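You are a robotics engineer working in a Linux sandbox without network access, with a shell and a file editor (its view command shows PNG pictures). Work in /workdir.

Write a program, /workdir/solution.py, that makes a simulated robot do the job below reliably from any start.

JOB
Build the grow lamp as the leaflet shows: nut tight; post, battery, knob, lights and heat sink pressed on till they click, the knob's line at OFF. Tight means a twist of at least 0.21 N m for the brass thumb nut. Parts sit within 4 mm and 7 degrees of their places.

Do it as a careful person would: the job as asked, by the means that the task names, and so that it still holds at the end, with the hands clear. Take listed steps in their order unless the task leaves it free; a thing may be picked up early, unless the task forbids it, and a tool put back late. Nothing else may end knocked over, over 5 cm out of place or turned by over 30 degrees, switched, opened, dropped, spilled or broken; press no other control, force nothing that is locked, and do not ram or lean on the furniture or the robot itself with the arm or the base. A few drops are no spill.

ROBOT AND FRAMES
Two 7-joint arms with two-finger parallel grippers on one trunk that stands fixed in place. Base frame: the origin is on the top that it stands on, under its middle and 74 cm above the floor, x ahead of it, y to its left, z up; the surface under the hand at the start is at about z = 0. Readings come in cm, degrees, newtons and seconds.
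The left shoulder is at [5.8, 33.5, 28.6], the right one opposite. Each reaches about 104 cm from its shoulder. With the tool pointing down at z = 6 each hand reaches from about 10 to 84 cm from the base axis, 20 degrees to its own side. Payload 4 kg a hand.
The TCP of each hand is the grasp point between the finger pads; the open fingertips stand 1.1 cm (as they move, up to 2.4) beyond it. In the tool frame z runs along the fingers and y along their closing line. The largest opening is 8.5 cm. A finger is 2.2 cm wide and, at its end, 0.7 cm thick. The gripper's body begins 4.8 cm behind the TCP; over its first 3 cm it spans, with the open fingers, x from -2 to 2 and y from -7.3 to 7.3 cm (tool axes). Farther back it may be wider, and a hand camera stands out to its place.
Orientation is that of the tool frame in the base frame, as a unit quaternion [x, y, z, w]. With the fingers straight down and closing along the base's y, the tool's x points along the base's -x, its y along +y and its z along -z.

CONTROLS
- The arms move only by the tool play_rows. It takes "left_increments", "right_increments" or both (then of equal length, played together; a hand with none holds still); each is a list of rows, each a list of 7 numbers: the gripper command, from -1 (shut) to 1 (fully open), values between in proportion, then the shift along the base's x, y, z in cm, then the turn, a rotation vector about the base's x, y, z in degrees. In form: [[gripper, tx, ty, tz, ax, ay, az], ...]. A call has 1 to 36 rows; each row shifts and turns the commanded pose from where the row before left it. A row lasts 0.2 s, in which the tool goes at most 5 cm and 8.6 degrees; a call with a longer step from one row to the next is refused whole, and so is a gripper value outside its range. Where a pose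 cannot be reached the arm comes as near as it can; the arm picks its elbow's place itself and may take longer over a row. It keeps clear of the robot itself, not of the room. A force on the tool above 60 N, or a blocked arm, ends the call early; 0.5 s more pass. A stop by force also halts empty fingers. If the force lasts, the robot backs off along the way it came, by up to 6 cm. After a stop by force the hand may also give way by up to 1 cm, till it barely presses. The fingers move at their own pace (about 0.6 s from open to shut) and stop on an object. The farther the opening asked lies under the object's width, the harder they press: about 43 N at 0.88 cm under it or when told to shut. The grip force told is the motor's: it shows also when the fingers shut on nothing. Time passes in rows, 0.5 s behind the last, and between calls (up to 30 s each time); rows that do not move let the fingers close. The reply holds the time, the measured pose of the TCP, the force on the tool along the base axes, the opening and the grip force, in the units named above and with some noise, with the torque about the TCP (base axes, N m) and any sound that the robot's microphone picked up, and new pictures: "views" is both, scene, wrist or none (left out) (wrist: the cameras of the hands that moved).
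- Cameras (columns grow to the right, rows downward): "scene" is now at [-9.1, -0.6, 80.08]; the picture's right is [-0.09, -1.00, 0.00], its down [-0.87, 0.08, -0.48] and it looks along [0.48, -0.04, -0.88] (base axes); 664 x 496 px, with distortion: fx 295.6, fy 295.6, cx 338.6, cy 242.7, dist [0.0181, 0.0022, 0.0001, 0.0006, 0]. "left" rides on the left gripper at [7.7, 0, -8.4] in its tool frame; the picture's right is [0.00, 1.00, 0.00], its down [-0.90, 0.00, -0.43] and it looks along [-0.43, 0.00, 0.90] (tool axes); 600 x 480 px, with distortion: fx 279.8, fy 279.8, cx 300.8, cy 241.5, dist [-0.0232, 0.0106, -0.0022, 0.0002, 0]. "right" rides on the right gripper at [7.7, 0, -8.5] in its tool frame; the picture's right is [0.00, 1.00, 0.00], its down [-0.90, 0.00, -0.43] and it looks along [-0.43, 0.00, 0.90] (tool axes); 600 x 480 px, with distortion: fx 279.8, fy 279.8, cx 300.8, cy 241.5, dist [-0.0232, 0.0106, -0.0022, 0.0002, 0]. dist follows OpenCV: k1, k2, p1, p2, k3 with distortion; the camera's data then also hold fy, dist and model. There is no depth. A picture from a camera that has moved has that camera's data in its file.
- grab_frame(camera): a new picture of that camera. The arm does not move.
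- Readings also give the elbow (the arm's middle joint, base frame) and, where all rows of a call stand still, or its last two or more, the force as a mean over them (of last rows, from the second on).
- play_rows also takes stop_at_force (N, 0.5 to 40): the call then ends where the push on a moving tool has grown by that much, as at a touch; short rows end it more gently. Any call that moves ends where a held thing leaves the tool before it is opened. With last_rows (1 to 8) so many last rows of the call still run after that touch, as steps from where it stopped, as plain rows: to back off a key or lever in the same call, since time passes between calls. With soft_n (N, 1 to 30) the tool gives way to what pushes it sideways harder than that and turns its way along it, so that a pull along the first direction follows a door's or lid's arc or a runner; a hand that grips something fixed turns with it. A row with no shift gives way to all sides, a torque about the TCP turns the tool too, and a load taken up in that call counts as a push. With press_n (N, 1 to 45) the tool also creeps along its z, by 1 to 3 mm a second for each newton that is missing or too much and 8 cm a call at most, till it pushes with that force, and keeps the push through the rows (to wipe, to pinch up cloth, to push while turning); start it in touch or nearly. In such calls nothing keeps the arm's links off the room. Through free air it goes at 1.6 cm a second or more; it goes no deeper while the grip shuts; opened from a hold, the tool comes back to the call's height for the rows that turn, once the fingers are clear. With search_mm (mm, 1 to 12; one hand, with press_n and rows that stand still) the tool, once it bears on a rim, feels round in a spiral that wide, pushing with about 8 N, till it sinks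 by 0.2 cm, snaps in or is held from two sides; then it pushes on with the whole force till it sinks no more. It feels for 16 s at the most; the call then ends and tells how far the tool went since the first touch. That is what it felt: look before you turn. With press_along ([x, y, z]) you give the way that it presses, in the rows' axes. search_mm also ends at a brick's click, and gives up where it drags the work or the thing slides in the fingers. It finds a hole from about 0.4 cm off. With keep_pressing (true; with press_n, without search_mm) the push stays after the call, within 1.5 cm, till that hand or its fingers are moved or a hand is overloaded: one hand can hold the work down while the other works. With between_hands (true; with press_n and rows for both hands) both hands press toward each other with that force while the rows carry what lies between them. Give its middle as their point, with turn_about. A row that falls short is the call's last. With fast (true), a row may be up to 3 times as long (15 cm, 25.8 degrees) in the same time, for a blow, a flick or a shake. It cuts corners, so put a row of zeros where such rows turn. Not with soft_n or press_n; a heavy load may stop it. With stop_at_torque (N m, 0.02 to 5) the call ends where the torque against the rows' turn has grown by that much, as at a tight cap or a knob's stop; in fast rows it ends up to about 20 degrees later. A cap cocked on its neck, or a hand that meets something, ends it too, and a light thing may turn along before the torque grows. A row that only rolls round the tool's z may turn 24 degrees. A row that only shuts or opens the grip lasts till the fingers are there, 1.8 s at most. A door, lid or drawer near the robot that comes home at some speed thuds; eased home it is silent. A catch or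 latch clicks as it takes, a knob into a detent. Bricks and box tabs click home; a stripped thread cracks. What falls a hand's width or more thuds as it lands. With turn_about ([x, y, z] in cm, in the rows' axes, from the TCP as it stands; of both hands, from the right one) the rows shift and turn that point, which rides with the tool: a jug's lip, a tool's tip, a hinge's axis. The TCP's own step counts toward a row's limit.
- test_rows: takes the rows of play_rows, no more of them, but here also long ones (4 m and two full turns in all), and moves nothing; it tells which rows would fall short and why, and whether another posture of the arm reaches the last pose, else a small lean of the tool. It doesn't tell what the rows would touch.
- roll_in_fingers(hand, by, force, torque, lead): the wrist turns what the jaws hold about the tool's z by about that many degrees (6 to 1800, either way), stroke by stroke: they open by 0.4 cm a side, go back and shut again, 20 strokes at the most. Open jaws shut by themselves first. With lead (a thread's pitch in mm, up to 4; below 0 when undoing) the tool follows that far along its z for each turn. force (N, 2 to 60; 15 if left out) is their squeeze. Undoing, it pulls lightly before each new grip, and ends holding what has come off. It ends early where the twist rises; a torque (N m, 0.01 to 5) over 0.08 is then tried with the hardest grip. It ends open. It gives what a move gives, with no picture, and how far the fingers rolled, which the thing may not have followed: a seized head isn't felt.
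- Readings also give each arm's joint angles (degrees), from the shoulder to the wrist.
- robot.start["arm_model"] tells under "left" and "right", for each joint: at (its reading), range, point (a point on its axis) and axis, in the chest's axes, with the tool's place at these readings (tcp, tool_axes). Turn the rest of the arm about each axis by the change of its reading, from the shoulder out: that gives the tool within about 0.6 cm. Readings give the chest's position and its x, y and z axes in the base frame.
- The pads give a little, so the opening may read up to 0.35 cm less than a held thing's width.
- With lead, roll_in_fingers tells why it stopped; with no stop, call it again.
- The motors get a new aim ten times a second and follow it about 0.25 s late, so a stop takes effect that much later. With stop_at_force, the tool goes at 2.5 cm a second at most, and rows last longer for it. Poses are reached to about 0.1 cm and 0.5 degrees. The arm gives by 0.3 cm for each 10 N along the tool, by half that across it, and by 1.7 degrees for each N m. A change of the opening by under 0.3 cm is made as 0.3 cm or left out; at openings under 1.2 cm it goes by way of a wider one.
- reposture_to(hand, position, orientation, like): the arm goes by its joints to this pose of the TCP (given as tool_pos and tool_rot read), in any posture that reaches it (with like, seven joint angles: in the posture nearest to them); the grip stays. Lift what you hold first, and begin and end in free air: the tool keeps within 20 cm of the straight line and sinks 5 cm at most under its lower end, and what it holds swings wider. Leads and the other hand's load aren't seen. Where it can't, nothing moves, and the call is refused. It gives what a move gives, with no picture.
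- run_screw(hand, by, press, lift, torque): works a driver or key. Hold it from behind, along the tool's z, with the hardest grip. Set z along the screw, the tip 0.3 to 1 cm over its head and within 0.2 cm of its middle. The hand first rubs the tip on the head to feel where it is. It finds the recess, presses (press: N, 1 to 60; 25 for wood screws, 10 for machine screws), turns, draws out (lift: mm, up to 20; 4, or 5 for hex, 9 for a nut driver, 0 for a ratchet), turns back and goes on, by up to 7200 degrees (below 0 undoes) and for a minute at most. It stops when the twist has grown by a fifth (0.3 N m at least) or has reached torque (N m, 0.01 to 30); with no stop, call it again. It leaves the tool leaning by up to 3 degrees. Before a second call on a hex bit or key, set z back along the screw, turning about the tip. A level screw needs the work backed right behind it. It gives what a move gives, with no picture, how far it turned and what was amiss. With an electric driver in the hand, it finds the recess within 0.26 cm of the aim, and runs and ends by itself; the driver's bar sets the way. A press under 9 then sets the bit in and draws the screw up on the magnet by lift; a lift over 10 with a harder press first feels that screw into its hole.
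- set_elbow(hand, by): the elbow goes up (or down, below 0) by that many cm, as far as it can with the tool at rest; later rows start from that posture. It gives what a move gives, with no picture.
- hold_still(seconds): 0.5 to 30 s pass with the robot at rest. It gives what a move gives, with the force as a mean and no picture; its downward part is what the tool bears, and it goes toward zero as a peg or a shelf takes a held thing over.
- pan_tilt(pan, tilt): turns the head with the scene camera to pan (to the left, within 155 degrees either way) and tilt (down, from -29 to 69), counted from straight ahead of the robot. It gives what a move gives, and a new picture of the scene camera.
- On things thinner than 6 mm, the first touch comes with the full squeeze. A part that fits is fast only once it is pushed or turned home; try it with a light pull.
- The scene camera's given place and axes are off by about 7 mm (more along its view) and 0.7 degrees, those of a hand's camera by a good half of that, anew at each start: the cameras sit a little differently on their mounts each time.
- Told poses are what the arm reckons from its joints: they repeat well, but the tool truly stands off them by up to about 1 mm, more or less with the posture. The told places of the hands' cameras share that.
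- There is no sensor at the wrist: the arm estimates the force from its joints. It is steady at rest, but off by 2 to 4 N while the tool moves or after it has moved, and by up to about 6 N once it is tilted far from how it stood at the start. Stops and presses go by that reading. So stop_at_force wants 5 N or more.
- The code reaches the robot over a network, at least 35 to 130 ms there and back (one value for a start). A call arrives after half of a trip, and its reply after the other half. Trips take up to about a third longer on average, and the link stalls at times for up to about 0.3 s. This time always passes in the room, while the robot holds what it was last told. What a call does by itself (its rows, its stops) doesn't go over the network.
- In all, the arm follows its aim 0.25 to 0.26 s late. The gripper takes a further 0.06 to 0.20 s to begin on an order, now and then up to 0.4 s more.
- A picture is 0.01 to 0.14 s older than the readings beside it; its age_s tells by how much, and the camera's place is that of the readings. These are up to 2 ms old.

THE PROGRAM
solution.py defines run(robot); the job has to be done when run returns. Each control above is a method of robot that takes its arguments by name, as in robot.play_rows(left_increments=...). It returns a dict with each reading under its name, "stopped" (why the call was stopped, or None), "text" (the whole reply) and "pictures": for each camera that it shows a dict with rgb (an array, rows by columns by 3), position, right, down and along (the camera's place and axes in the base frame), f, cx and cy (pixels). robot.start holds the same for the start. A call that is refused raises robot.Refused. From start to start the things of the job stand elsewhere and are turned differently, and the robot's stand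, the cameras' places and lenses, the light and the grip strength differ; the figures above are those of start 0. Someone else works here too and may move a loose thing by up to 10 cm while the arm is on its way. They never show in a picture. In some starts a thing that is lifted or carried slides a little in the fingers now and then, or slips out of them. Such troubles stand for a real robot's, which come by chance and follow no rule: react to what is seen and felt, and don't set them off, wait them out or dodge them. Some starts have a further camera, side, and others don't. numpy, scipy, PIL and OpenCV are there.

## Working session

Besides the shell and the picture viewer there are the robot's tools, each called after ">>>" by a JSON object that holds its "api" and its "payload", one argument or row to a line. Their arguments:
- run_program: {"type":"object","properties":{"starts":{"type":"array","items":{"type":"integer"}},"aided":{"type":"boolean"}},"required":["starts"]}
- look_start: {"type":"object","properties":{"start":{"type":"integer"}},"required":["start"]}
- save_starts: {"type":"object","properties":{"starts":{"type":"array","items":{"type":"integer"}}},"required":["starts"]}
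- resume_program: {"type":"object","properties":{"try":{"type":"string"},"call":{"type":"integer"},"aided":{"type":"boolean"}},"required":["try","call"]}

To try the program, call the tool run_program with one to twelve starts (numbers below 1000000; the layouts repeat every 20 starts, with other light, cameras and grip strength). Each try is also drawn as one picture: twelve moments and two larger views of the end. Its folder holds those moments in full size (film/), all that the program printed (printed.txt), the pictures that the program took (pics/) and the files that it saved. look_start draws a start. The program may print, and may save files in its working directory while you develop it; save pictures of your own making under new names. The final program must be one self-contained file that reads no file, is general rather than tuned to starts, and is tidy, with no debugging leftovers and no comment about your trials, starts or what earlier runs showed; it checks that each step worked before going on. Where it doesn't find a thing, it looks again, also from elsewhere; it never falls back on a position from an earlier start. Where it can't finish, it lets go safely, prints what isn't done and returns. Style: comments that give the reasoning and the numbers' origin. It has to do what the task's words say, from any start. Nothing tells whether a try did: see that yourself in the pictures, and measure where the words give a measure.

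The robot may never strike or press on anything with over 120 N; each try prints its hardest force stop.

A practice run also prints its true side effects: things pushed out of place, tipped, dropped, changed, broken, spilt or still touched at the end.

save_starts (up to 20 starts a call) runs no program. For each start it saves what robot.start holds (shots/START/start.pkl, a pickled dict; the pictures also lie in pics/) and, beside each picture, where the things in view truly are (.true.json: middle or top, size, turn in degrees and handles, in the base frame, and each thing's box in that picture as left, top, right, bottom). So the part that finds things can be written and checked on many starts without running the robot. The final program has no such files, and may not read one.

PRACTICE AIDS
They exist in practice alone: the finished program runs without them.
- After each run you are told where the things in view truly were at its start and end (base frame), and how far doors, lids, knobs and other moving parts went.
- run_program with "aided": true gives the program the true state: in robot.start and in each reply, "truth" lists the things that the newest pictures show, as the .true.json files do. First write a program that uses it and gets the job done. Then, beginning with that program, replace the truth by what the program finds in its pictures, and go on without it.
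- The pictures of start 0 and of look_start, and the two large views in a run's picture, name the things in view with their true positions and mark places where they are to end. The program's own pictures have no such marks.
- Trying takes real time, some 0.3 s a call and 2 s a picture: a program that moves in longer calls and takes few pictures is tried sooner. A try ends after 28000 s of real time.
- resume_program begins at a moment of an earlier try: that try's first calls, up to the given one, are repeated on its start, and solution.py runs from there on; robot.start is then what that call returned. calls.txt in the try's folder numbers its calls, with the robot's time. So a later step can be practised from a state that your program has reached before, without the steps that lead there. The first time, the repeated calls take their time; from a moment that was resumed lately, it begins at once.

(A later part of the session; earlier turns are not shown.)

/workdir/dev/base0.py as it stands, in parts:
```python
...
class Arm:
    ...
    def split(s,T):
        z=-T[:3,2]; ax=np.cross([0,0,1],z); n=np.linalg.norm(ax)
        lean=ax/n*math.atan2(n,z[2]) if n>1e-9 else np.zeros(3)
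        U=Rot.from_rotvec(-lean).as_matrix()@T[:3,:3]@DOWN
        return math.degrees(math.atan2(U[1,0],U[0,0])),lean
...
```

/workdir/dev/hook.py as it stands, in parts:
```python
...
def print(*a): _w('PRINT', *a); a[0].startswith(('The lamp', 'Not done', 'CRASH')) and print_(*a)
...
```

```bash
cd /workdir && cmp solution.py dev/solution_054.py && cat > solution.py <<'EOF'
def run(robot):
    print(robot.start['stopped'])
    print(robot.start['text'])
EOF
ls runs/055_start221/pics | tail -40 | tr '\n' ' '
```

```text
261_left.json 261_left.png 263_left.json 263_left.png 265_left.json 265_left.png 267_left.json 267_left.png 276_left.json 276_left.png 278_left.json 278_left.png 280_left.json 280_left.png 283_left.json 283_left.png 285_left.json 285_left.png 287_left.json 287_left.png 302_left.json 302_left.png 304_left.json 304_left.png 306_left.json 306_left.png 308_left.json 308_left.png 310_left.json 310_left.png 312_left.json 312_left.png 316_left.json 316_left.png 318_left.json 318_left.png 320_left.json 320_left.png 335_left.json 335_left.png 
```

>>> {"api": "resume_program", "payload": {
  "try": "055_start221",
  "call": 194
}}

```text
start 221: the program ran to its end; ended at 626 s after 0 calls; force stops 0; side effects: none; picture: runs/056_start221/film.png
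truly, at the start (base frame, cm): lamp foot middle [29.8, 0.0, 2.3], turned -174.0 degrees; clay saucer middle [37.0, 31.5, 1.4], turned -90.0 degrees; white lamp head middle [37.5, -30.9, 1.4], turned -90.0 degrees; black spacer middle [22.0, 33.0, 0.8], turned -90.0 degrees; green battery middle [22.0, 20.0, 1.8], turned -90.0 degrees; timer knob middle [28.2, 32.5, 1.3], turned -90.0 degrees; square lamp post middle [32.0, 21.5, 8.7], turned -90.0 degrees; brass thumb nut middle [22.0, 27.0, 1.1], turned -90.0 degrees; red plug-in light middle [23.2, -20.3, 1.5], turned -124.0 degrees; blue plug-in light middle [21.5, -31.0, 1.5], turned -90.0 degrees; white plug-in light middle [19.6, -40.7, 1.5], turned -159.0 degrees; black heat sink middle [28.5, -32.7, 1.6], turned 90.0 degrees; yellow lamp tray middle [30.0, 27.0, 1.7], turned -90.0 degrees; grow lamp leaflet middle [55.5, -2.0, 13.3], turned -90.0 degrees; blue towel middle [21.9, 52.0, 2.0], its own corners [[20.0, 52.3, 0.1], [13.4, 47.8, 1.2], [30.0, 46.6, 1.5], [36.3, 48.4, 0.1]], 21% lying open; grey lamp tray middle [30.0, -31.0, 0.7], turned -90.0 degrees
truly, at the end (base frame, cm): lamp foot middle [29.8, 0.0, 2.3], turned -174.0 degrees; clay saucer middle [28.5, -2.2, 2.2], turned -174.0 degrees; white lamp head middle [31.1, -2.4, 14.7], turned -175.0 degrees; green battery middle [36.9, 4.9, 2.6], turned -174.0 degrees; timer knob middle [21.0, 3.3, 2.1], turned -175.0 degrees; square lamp post middle [38.5, -1.7, 9.5], turned -84.0 degrees; brass thumb nut middle [38.5, -1.7, 17.2], turned -53.0 degrees; red plug-in light middle [23.2, -20.3, 1.5], turned -124.0 degrees; blue plug-in light middle [21.5, -31.0, 1.5], turned -90.0 degrees; white plug-in light middle [19.6, -40.7, 1.5], turned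 -159.0 degrees; black heat sink middle [28.5, -32.7, 1.6], turned 90.0 degrees; grow lamp leaflet middle [55.5, -2.0, 13.3], turned -90.0 degrees; tube plug middle [49.3, -62.0, 0.7], turned 90.0 degrees; tube plug middle [49.3, -63.9, 0.7], turned 90.0 degrees; tube plug middle [49.3, -65.8, 0.7], turned 90.0 degrees; tube plug middle [49.3, -67.7, 0.7], turned 90.0 degrees
the twist at the wrist rose to the torque asked for
time_s: 625.7
left_tool_pos: [38.47, -1.73, 19.07]
left_tool_rot: [-0.446, 0.895, 0.001, 0.003]
left_contact_force: [1.0, 1.2, -0.8]
left_mean force: [1.03, 1.13, -0.71]
left_moment: [-0.12, 0.18, -0.21]
left_width: 4.4
left_grasp_force: 0.0
left_joint angles: [23.0, 34.3, -38.6, 89.9, 23.4, 64.1, 59.8]
left_elbow: [27.79, 24.51, 63.62]
right_tool_pos: [38.01, -56.92, 26.92]
right_tool_rot: [0.967, 0.256, 0.002, 0.0]
right_contact_force: [-0.2, 0.1, 0.0]
right_mean force: [-0.16, 0.12, -0.02]
right_moment: [-0.11, 0.21, 0.07]
right_width: 4.23
right_grasp_force: 0.0
right_joint angles: [-8.9, 16.0, 36.7, 97.7, -10.4, 69.6, 77.9]
right_elbow: [17.69, -35.5, 68.89]
chest position: [-0.01, 0.0, 28.59]
chest axes: [[1.0, 0.0, 0.0], [0.0, 1.0, 0.0], [0.0, 0.0, 1.0]]
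head pan, tilt: [-1.1, 68.8]
fingers rolled: 890.0
strokes: 7
stopped: the twist at the wrist rose to the torque asked for
```

>>> {"api": "resume_program", "payload": {
  "try": "055_start221",
  "call": 183
}}

```text
start 221: the program ran to its end; ended at 531 s after 0 calls; force stops 0; side effects: none; picture: runs/057_start221/film.png
truly, at the start (base frame, cm): lamp foot middle [29.8, 0.0, 2.3], turned -174.0 degrees; clay saucer middle [37.0, 31.5, 1.4], turned -90.0 degrees; white lamp head middle [37.5, -30.9, 1.4], turned -90.0 degrees; black spacer middle [22.0, 33.0, 0.8], turned -90.0 degrees; green battery middle [22.0, 20.0, 1.8], turned -90.0 degrees; timer knob middle [28.2, 32.5, 1.3], turned -90.0 degrees; square lamp post middle [32.0, 21.5, 8.7], turned -90.0 degrees; brass thumb nut middle [22.0, 27.0, 1.1], turned -90.0 degrees; red plug-in light middle [23.2, -20.3, 1.5], turned -124.0 degrees; blue plug-in light middle [21.5, -31.0, 1.5], turned -90.0 degrees; white plug-in light middle [19.6, -40.7, 1.5], turned -159.0 degrees; black heat sink middle [28.5, -32.7, 1.6], turned 90.0 degrees; yellow lamp tray middle [30.0, 27.0, 1.7], turned -90.0 degrees; grow lamp leaflet middle [55.5, -2.0, 13.3], turned -90.0 degrees; blue towel middle [21.9, 52.0, 2.0], its own corners [[20.0, 52.3, 0.1], [13.4, 47.8, 1.2], [30.0, 46.6, 1.5], [36.3, 48.4, 0.1]], 21% lying open; grey lamp tray middle [30.0, -31.0, 0.7], turned -90.0 degrees
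truly, at the end (base frame, cm): lamp foot middle [29.8, 0.0, 2.3], turned -174.0 degrees; clay saucer middle [28.5, -2.2, 2.2], turned -174.0 degrees; white lamp head middle [31.1, -2.5, 14.4], turned -174.0 degrees; black spacer middle [38.5, -1.7, 16.2], turned -129.0 degrees; green battery middle [36.9, 4.9, 2.6], turned -174.0 degrees; timer knob middle [21.0, 3.3, 2.1], turned -175.0 degrees; square lamp post middle [38.5, -1.7, 9.5], turned -84.0 degrees; brass thumb nut middle [38.5, -1.7, 17.5], turned 140.0 degrees; red plug-in light middle [23.2, -20.3, 1.5], turned -124.0 degrees; blue plug-in light middle [21.5, -31.0, 1.5], turned -90.0 degrees; white plug-in light middle [19.6, -40.7, 1.5], turned -159.0 degrees; black heat sink middle [28.5, -32.7, 1.6], turned 90.0 degrees; grow lamp leaflet middle [55.5, -2.0, 13.3], turned -90.0 degrees; blue towel middle [21.9, 52.0, 2.0], its own corners [[20.0, 52.3, 0.1], [13.4, 47.8, 1.2], [30.0, 46.6, 1.5], [36.3, 48.4, 0.1]], 21% lying open; yellow lamp tray middle [30.0, 27.0, 1.7], turned -90.0 degrees; grey lamp tray middle [30.0, -31.0, 0.7], turned -90.0 degrees
the grip shut on nothing
time_s: 531.5
left_tool_pos: [37.92, 56.99, 27.19]
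left_tool_rot: [0.966, -0.259, 0.0, 0.002]
left_contact_force: [-0.5, 1.0, -0.3]
left_mean force: [-0.56, 0.87, -0.12]
left_moment: [0.03, -0.26, -0.01]
left_width: 8.52
left_grasp_force: 0.0
left_joint angles: [-56.5, 16.5, -25.2, 95.5, 7.2, 69.7, 59.8]
left_elbow: [11.99, 43.11, 69.02]
right_tool_pos: [38.62, -1.46, 20.77]
right_tool_rot: [0.998, 0.057, 0.003, 0.006]
right_contact_force: [0.2, 0.1, -1.5]
right_mean force: [-0.58, -0.04, 1.97]
right_moment: [-0.28, 0.01, 0.15]
right_width: 0.0
right_grasp_force: 38.7
right_joint angles: [63.3, 26.3, 27.8, 94.1, -12.6, 63.0, -25.7]
right_elbow: [14.99, -16.4, 66.19]
chest position: [-0.01, 0.0, 28.59]
chest axes: [[1.0, 0.0, 0.0], [0.0, 1.0, 0.0], [0.0, 0.0, 1.0]]
head pan, tilt: [-1.1, 68.8]
fingers rolled: 360.0
strokes: 3
stopped: the grip shut on nothing
```

```bash
cd /workdir && cp dev/solution_054.py solution.py && cmp solution.py runs/055_start224/solution.py && echo restored; cat runs/055_start221/pics/302_left.json; for d in runs/054_* runs/055_*; do echo "$d $(ls $d/pics/*.png | tail -12 | xargs -n1 basename | tr '\n' ' ')"; done
```

```text
restored
{"position": [31.78, -0.5, 31.05], "right": [0.3432, -0.9392, -0.0004], "down": [-0.8479, -0.3101, 0.4301], "along": [-0.4041, -0.1473, -0.9028], "f": 279.8, "cx": 300.8, "cy": 241.5, "fy": 279.8, "dist": [-0.0232, 0.0106, -0.0022, 0.0002, 0], "model": "radial", "age_s": 0.134}runs/054_start213 327_right.png 329_right.png 332_right.png 335_right.png 337_right.png 351_right.png 356_left.png 358_left.png 361_left.png 363_left.png 365_left.png 383_left.png 
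runs/054_start214 264_right.png 266_right.png 270_right.png 272_right.png 274_right.png 282_right.png 284_right.png 286_right.png 290_right.png 292_right.png 294_right.png 302_right.png 
runs/054_start215 302_left.png 304_left.png 307_left.png 310_left.png 312_left.png 327_left.png 331_right.png 333_right.png 336_right.png 338_right.png 340_right.png 357_right.png 
runs/054_start216 293_right.png 295_right.png 299_right.png 301_right.png 303_right.png 318_right.png 322_left.png 324_left.png 327_left.png 329_left.png 331_left.png 340_left.png 
runs/054_start217 278_right.png 292_right.png 297_left.png 299_left.png 302_left.png 304_left.png 306_left.png 315_left.png 317_left.png 319_left.png 321_left.png 328_left.png 
runs/054_start218 266_right.png 268_right.png 272_right.png 275_right.png 277_right.png 291_right.png 296_left.png 298_left.png 301_left.png 303_left.png 305_left.png 321_left.png 
runs/055_start219 277_left.png 280_left.png 282_left.png 284_left.png 292_left.png 294_left.png 297_left.png 301_left.png 303_left.png 305_left.png 307_left.png 315_left.png 
runs/055_start220 276_left.png 278_left.png 282_left.png 285_left.png 287_left.png 295_left.png 297_left.png 299_left.png 302_left.png 304_left.png 307_left.png 315_left.png 
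runs/055_start221 285_left.png 287_left.png 302_left.png 304_left.png 306_left.png 308_left.png 310_left.png 312_left.png 316_left.png 318_left.png 320_left.png 335_left.png 
runs/055_start222 332_right.png 334_right.png 338_right.png 340_right.png 342_right.png 358_left.png 361_right.png 363_right.png 366_right.png 368_right.png 370_right.png 386_left.png 
runs/055_start223 281_right.png 283_right.png 287_right.png 289_right.png 291_right.png 306_right.png 310_left.png 312_left.png 315_left.png 317_left.png 319_left.png 327_left.png 
runs/055_start224 306_left.png 308_left.png 312_left.png 314_left.png 316_left.png 324_left.png 327_left.png 329_left.png 332_left.png 334_left.png 336_left.png 351_left.png 
```

```bash
cd /workdir && cat > /tmp/mont.py <<'EOF'
import json, numpy as np, cv2
L = [('054_start213','351_right'),('054_start214','282_right'),('054_start215','327_left'),('054_start216','318_right'),
     ('054_start217','292_right'),('054_start218','291_right'),('055_start219','292_left'),('055_start220','295_left'),
     ('055_start221','302_left'),('055_start222','358_left'),('055_start223','306_right'),('055_start224','324_left')]
T = []
for r, p in L:
    im = cv2.imread(f'runs/{r}/pics/{p}.png')[110:430, 100:500].copy()
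    cv2.putText(im, r[-3:], (5, 22), 0, 0.8, (0, 255, 255), 2)
    T.append(im)
cv2.imwrite('/workdir/dev/lights_final12.png', np.vstack([np.hstack(T[i:i+4]) for i in (0, 4, 8)]))
EOF
python3 /tmp/mont.py
```

```text
(no output)
```

View /workdir/dev/lights_final12.png

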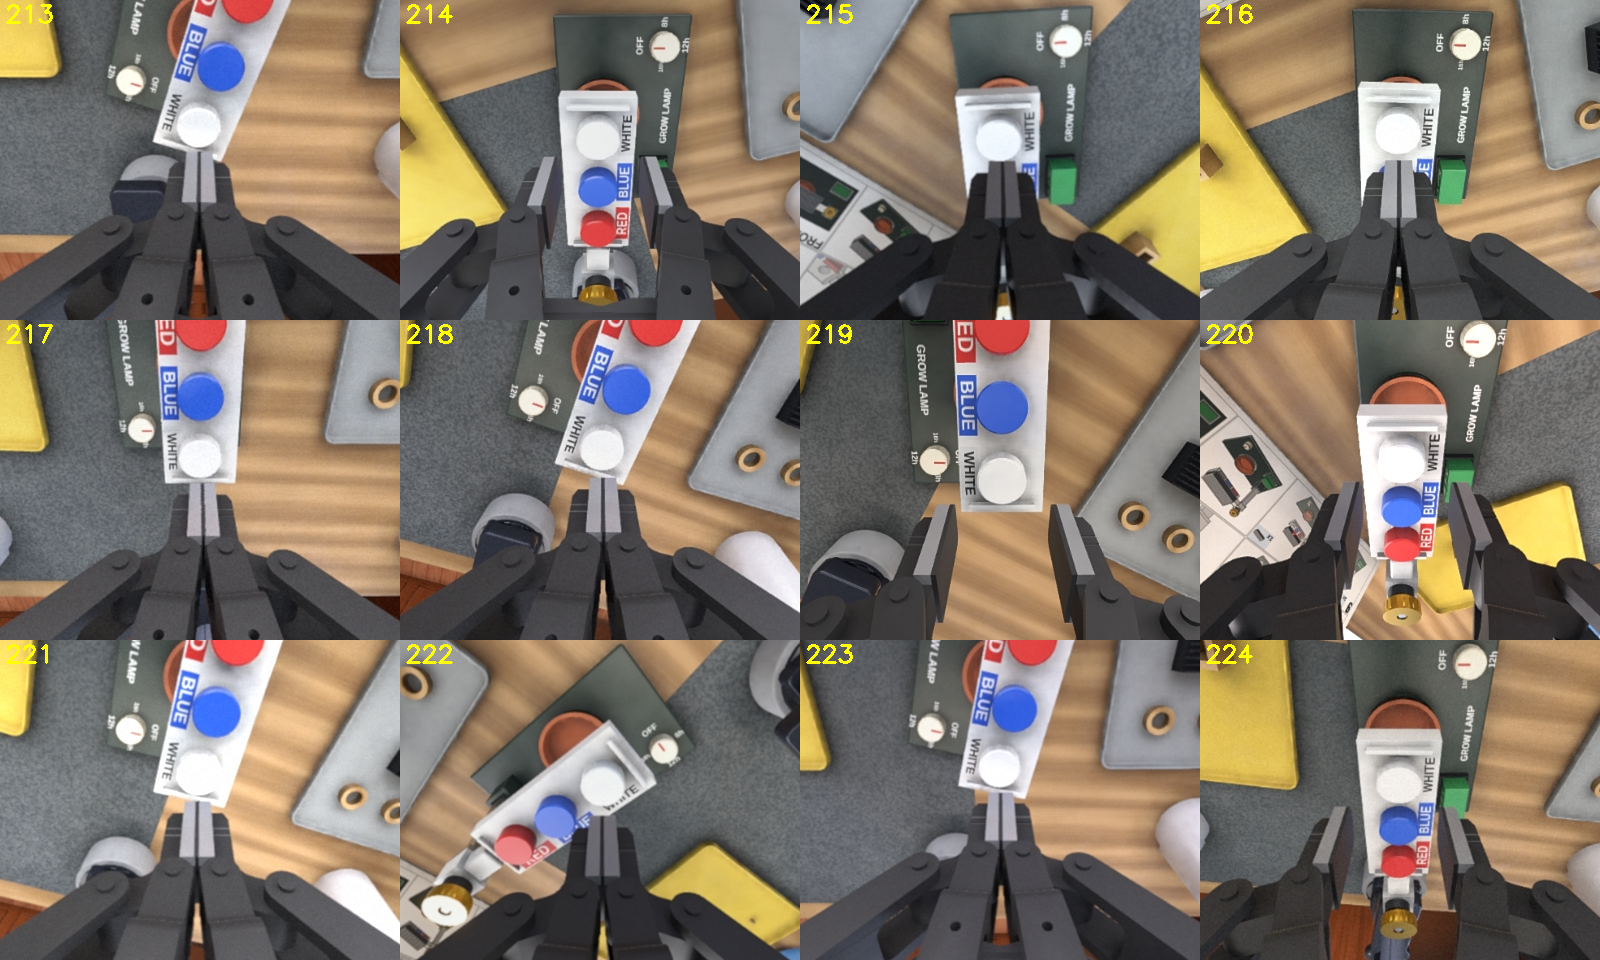

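```bash
cd /workdir && grep -n "Setback(" solution.py | cut -c1-150; n=$(grep -n "not in sight where it was" solution.py | head -1 | cut -d: -f1); sed -n "$((n-22)),$((n+28))p" solution.py
cat > /tmp/mont2.py <<'EOF'
import glob, numpy as np, cv2
T = []
for r, lo, hi in (('054_start215', 285, 341), ('054_start216', 280, 332)):
    P = [p for p in sorted(glob.glob(f'runs/{r}/pics/*.png')) if lo <= int(p.split('/')[-1][:3]) <= hi]
    for p in P[:15]:
        im = cv2.resize(cv2.imread(p), (300, 240))
        cv2.putText(im, r[-3:] + ' ' + p.split('/')[-1][:3], (5, 18), 0, 0.6, (0, 255, 255), 2)
        T.append(im)
    T += [np.zeros((240, 300, 3), np.uint8)] * (-len(T) % 5)
cv2.imwrite('/workdir/dev/lights_215_216.png', np.vstack([np.hstack(T[i:i+5]) for i in range(0, len(T), 5)]))
EOF
python3 /tmp/mont2.py
```

```text
1177:class Setback(Exception):
1790:            raise Setback('the arm cannot hold it that way')
1810:        raise Setback('the arm did not get there')
1821:            raise Setback('it slipped out of the fingers')
2074:            raise Setback('it is not in sight where it was')
2090:            raise Setback('it is not between the fingers')
2099:            raise Setback('the fingers missed it')
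2172:                raise Setback('it has turned so in the fingers that they would meet the foot first')
2176:        raise Setback(f'it does not come over its seat on the {step.on}')
2207:        raise Setback('it does not go in')
2231:            raise Setback('no finger reaches it')
2299:        raise Setback('it does not sit in its seat')
2307:            raise Setback('no grip reaches it')
2347:            raise Setback('it is not fast')
2349:            raise Setback('its line is not at OFF')
2380:        raise Setback(f'the {step.part} could not be put on')
        # side hemmed in, is first laid on its edge with that side open to the next grip.
        stand, awkward = ATILT if step.part in SQUAT and not upright else (UPRIGHT,), []
        for rests in [ON_EDGE, (UPSIDE_DOWN,)] if overturned else [stand] if upright or plan else [stand, ON_EDGE]:
            for goals in itertools.islice(self.resting_poses(step.part, part, rests), 10 if rests is ON_EDGE else 4):
                if rests is ON_EDGE:
                    goals = [goal for goal in goals if open_to_grip(self.arms, step, goal, obstacles)]
                detour = goals and plan_move(self.arms, step.unmarked, part, goals, obstacles, self.failed)
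                if detour and (not plan or detour.cost < plan.cost + 2 if upright else detour.cost < 8.5 or self.detours):
                    return detour, False
                awkward += [detour] * bool(detour)
        return (plan, True) if plan else (min(awkward, key=lambda detour: detour.cost, default=None), False)

    def grip(self, plan):
        """Shuts the fingers on the part.  Gives False if it lies too differently for the plan."""
        arm, name, things = plan.arm, plan.step.part, self.scene.things
        planned = things[name].pose
        arm.opening = min(plan.opening, OPEN)
        self.grips.append((arm, planned @ plan.grasp))
        self.travel(arm, backed(planned @ plan.grasp, STANDOFF))
        views = [arm.look()]
        if not self.follow(name, views):
            self.locate(name)
            raise Setback('it is not in sight where it was')
        seen = things[name].pose
        if not plan.step.period:        # a round part may be taken at any heading
            seen = frame(seen[:3, 3], turn_onto(planned[:3, 2], seen[:3, 2]) @ planned[:3, :3])
        T = seen @ plan.grasp
        if apart(planned @ plan.grasp, T, 0.7, 12) or arm.leeway(T) < -0.5:
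            return False
        if not arm.move([backed(T, STANDOFF), T], 1.0, stop_at_force=10):
            arm.move([backed(arm.order, 0.2)])
        views.append(arm.look())
        there = self.follow(name, views[1:]) and self.follow(name, views)
        held = inverse(views[1].tool) @ things[name].pose
        aim_error = apply(held, plan.hold.middle) - apply(inverse(plan.grasp), plan.hold.middle)
        if not there or np.abs(aim_error).max() > 0.45 or angle_between(held[:3, 2], plan.grasp[2, :3]) > 20:
            arm.move([backed(arm.order, STANDOFF)], 2.0)
            self.locate(name)
            raise Setback('it is not between the fingers')
        if np.abs(aim_error[:2]).max() > 0.08:
            aim_error[2] = 0
            arm.move([shifted(arm.order, arm.order[:3, :3] @ aim_error)])
            held = shifted(held, -aim_error)
        arm.fingers(0)
        if not -0.4 < arm.width - plan.hold.width < 0.25:
            self.let_go(arm, plan.opening)
            self.locate(name)
            raise Setback('the fingers missed it')
        held = shifted(held, -apply(held, plan.hold.middle)[1] * Y)
        arm.held, arm.held_width = squared(Body(things.pop(name).shape, held, True), Y), arm.width
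        return True
```

View /workdir/dev/lights_215_216.png

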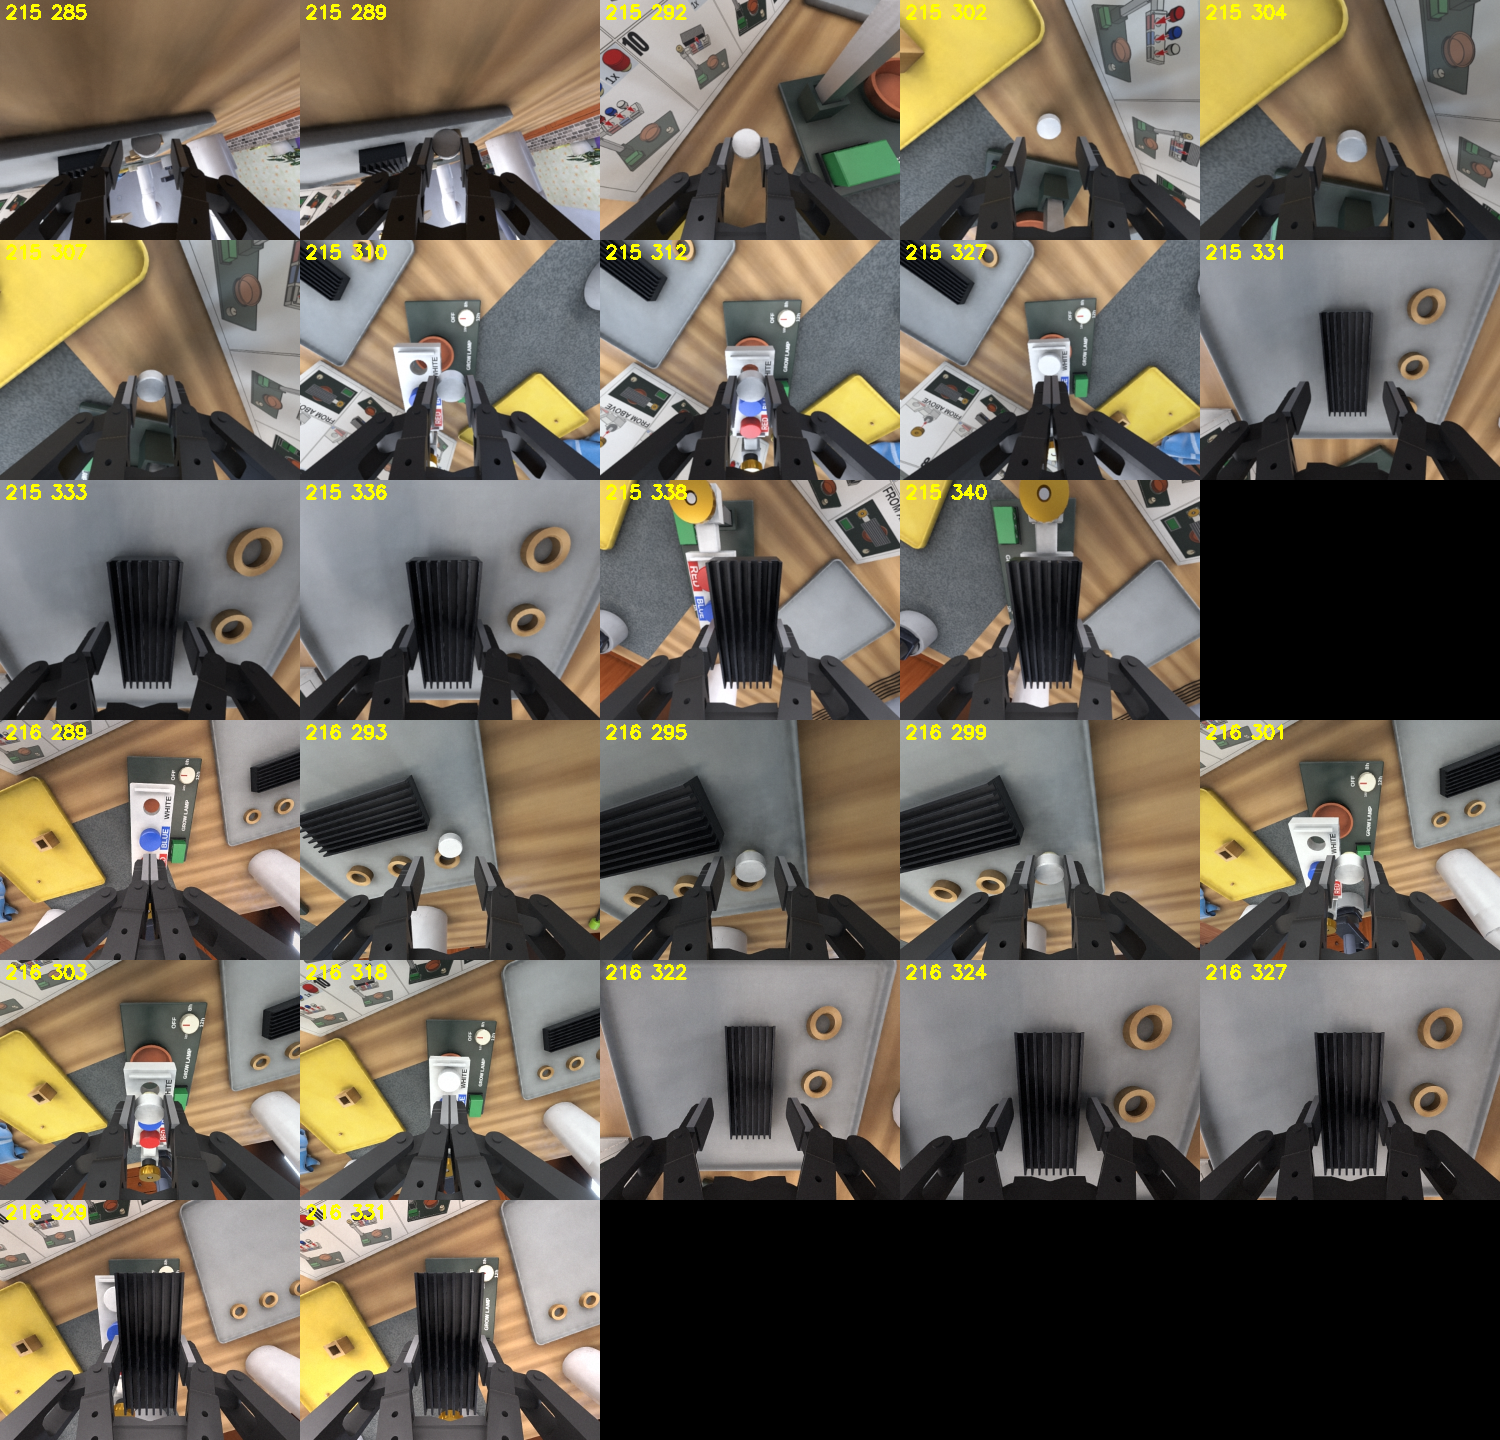

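```bash
cd /workdir && cmp solution.py runs/055_start224/solution.py && cmp solution.py runs/054_start213/solution.py && python3 -c "import ast;ast.parse(open('solution.py').read());print('final file = the one tried, parses')" && (grep -nE "open\(|truth|pickle|imread|imwrite" solution.py || echo "no file access, no truth")
```

```text
final file = the one tried, parses
1707:def in_the_open(arm, T, obstacles):
1793:            if not self.creep(arm, in_the_open(arm, arm.order, obstacles)):
1801:            if arm.move(plan_route(arm, in_the_open(arm, T, obstacles), obstacles, walls), 3.0 if arm.held else 4.5):
```

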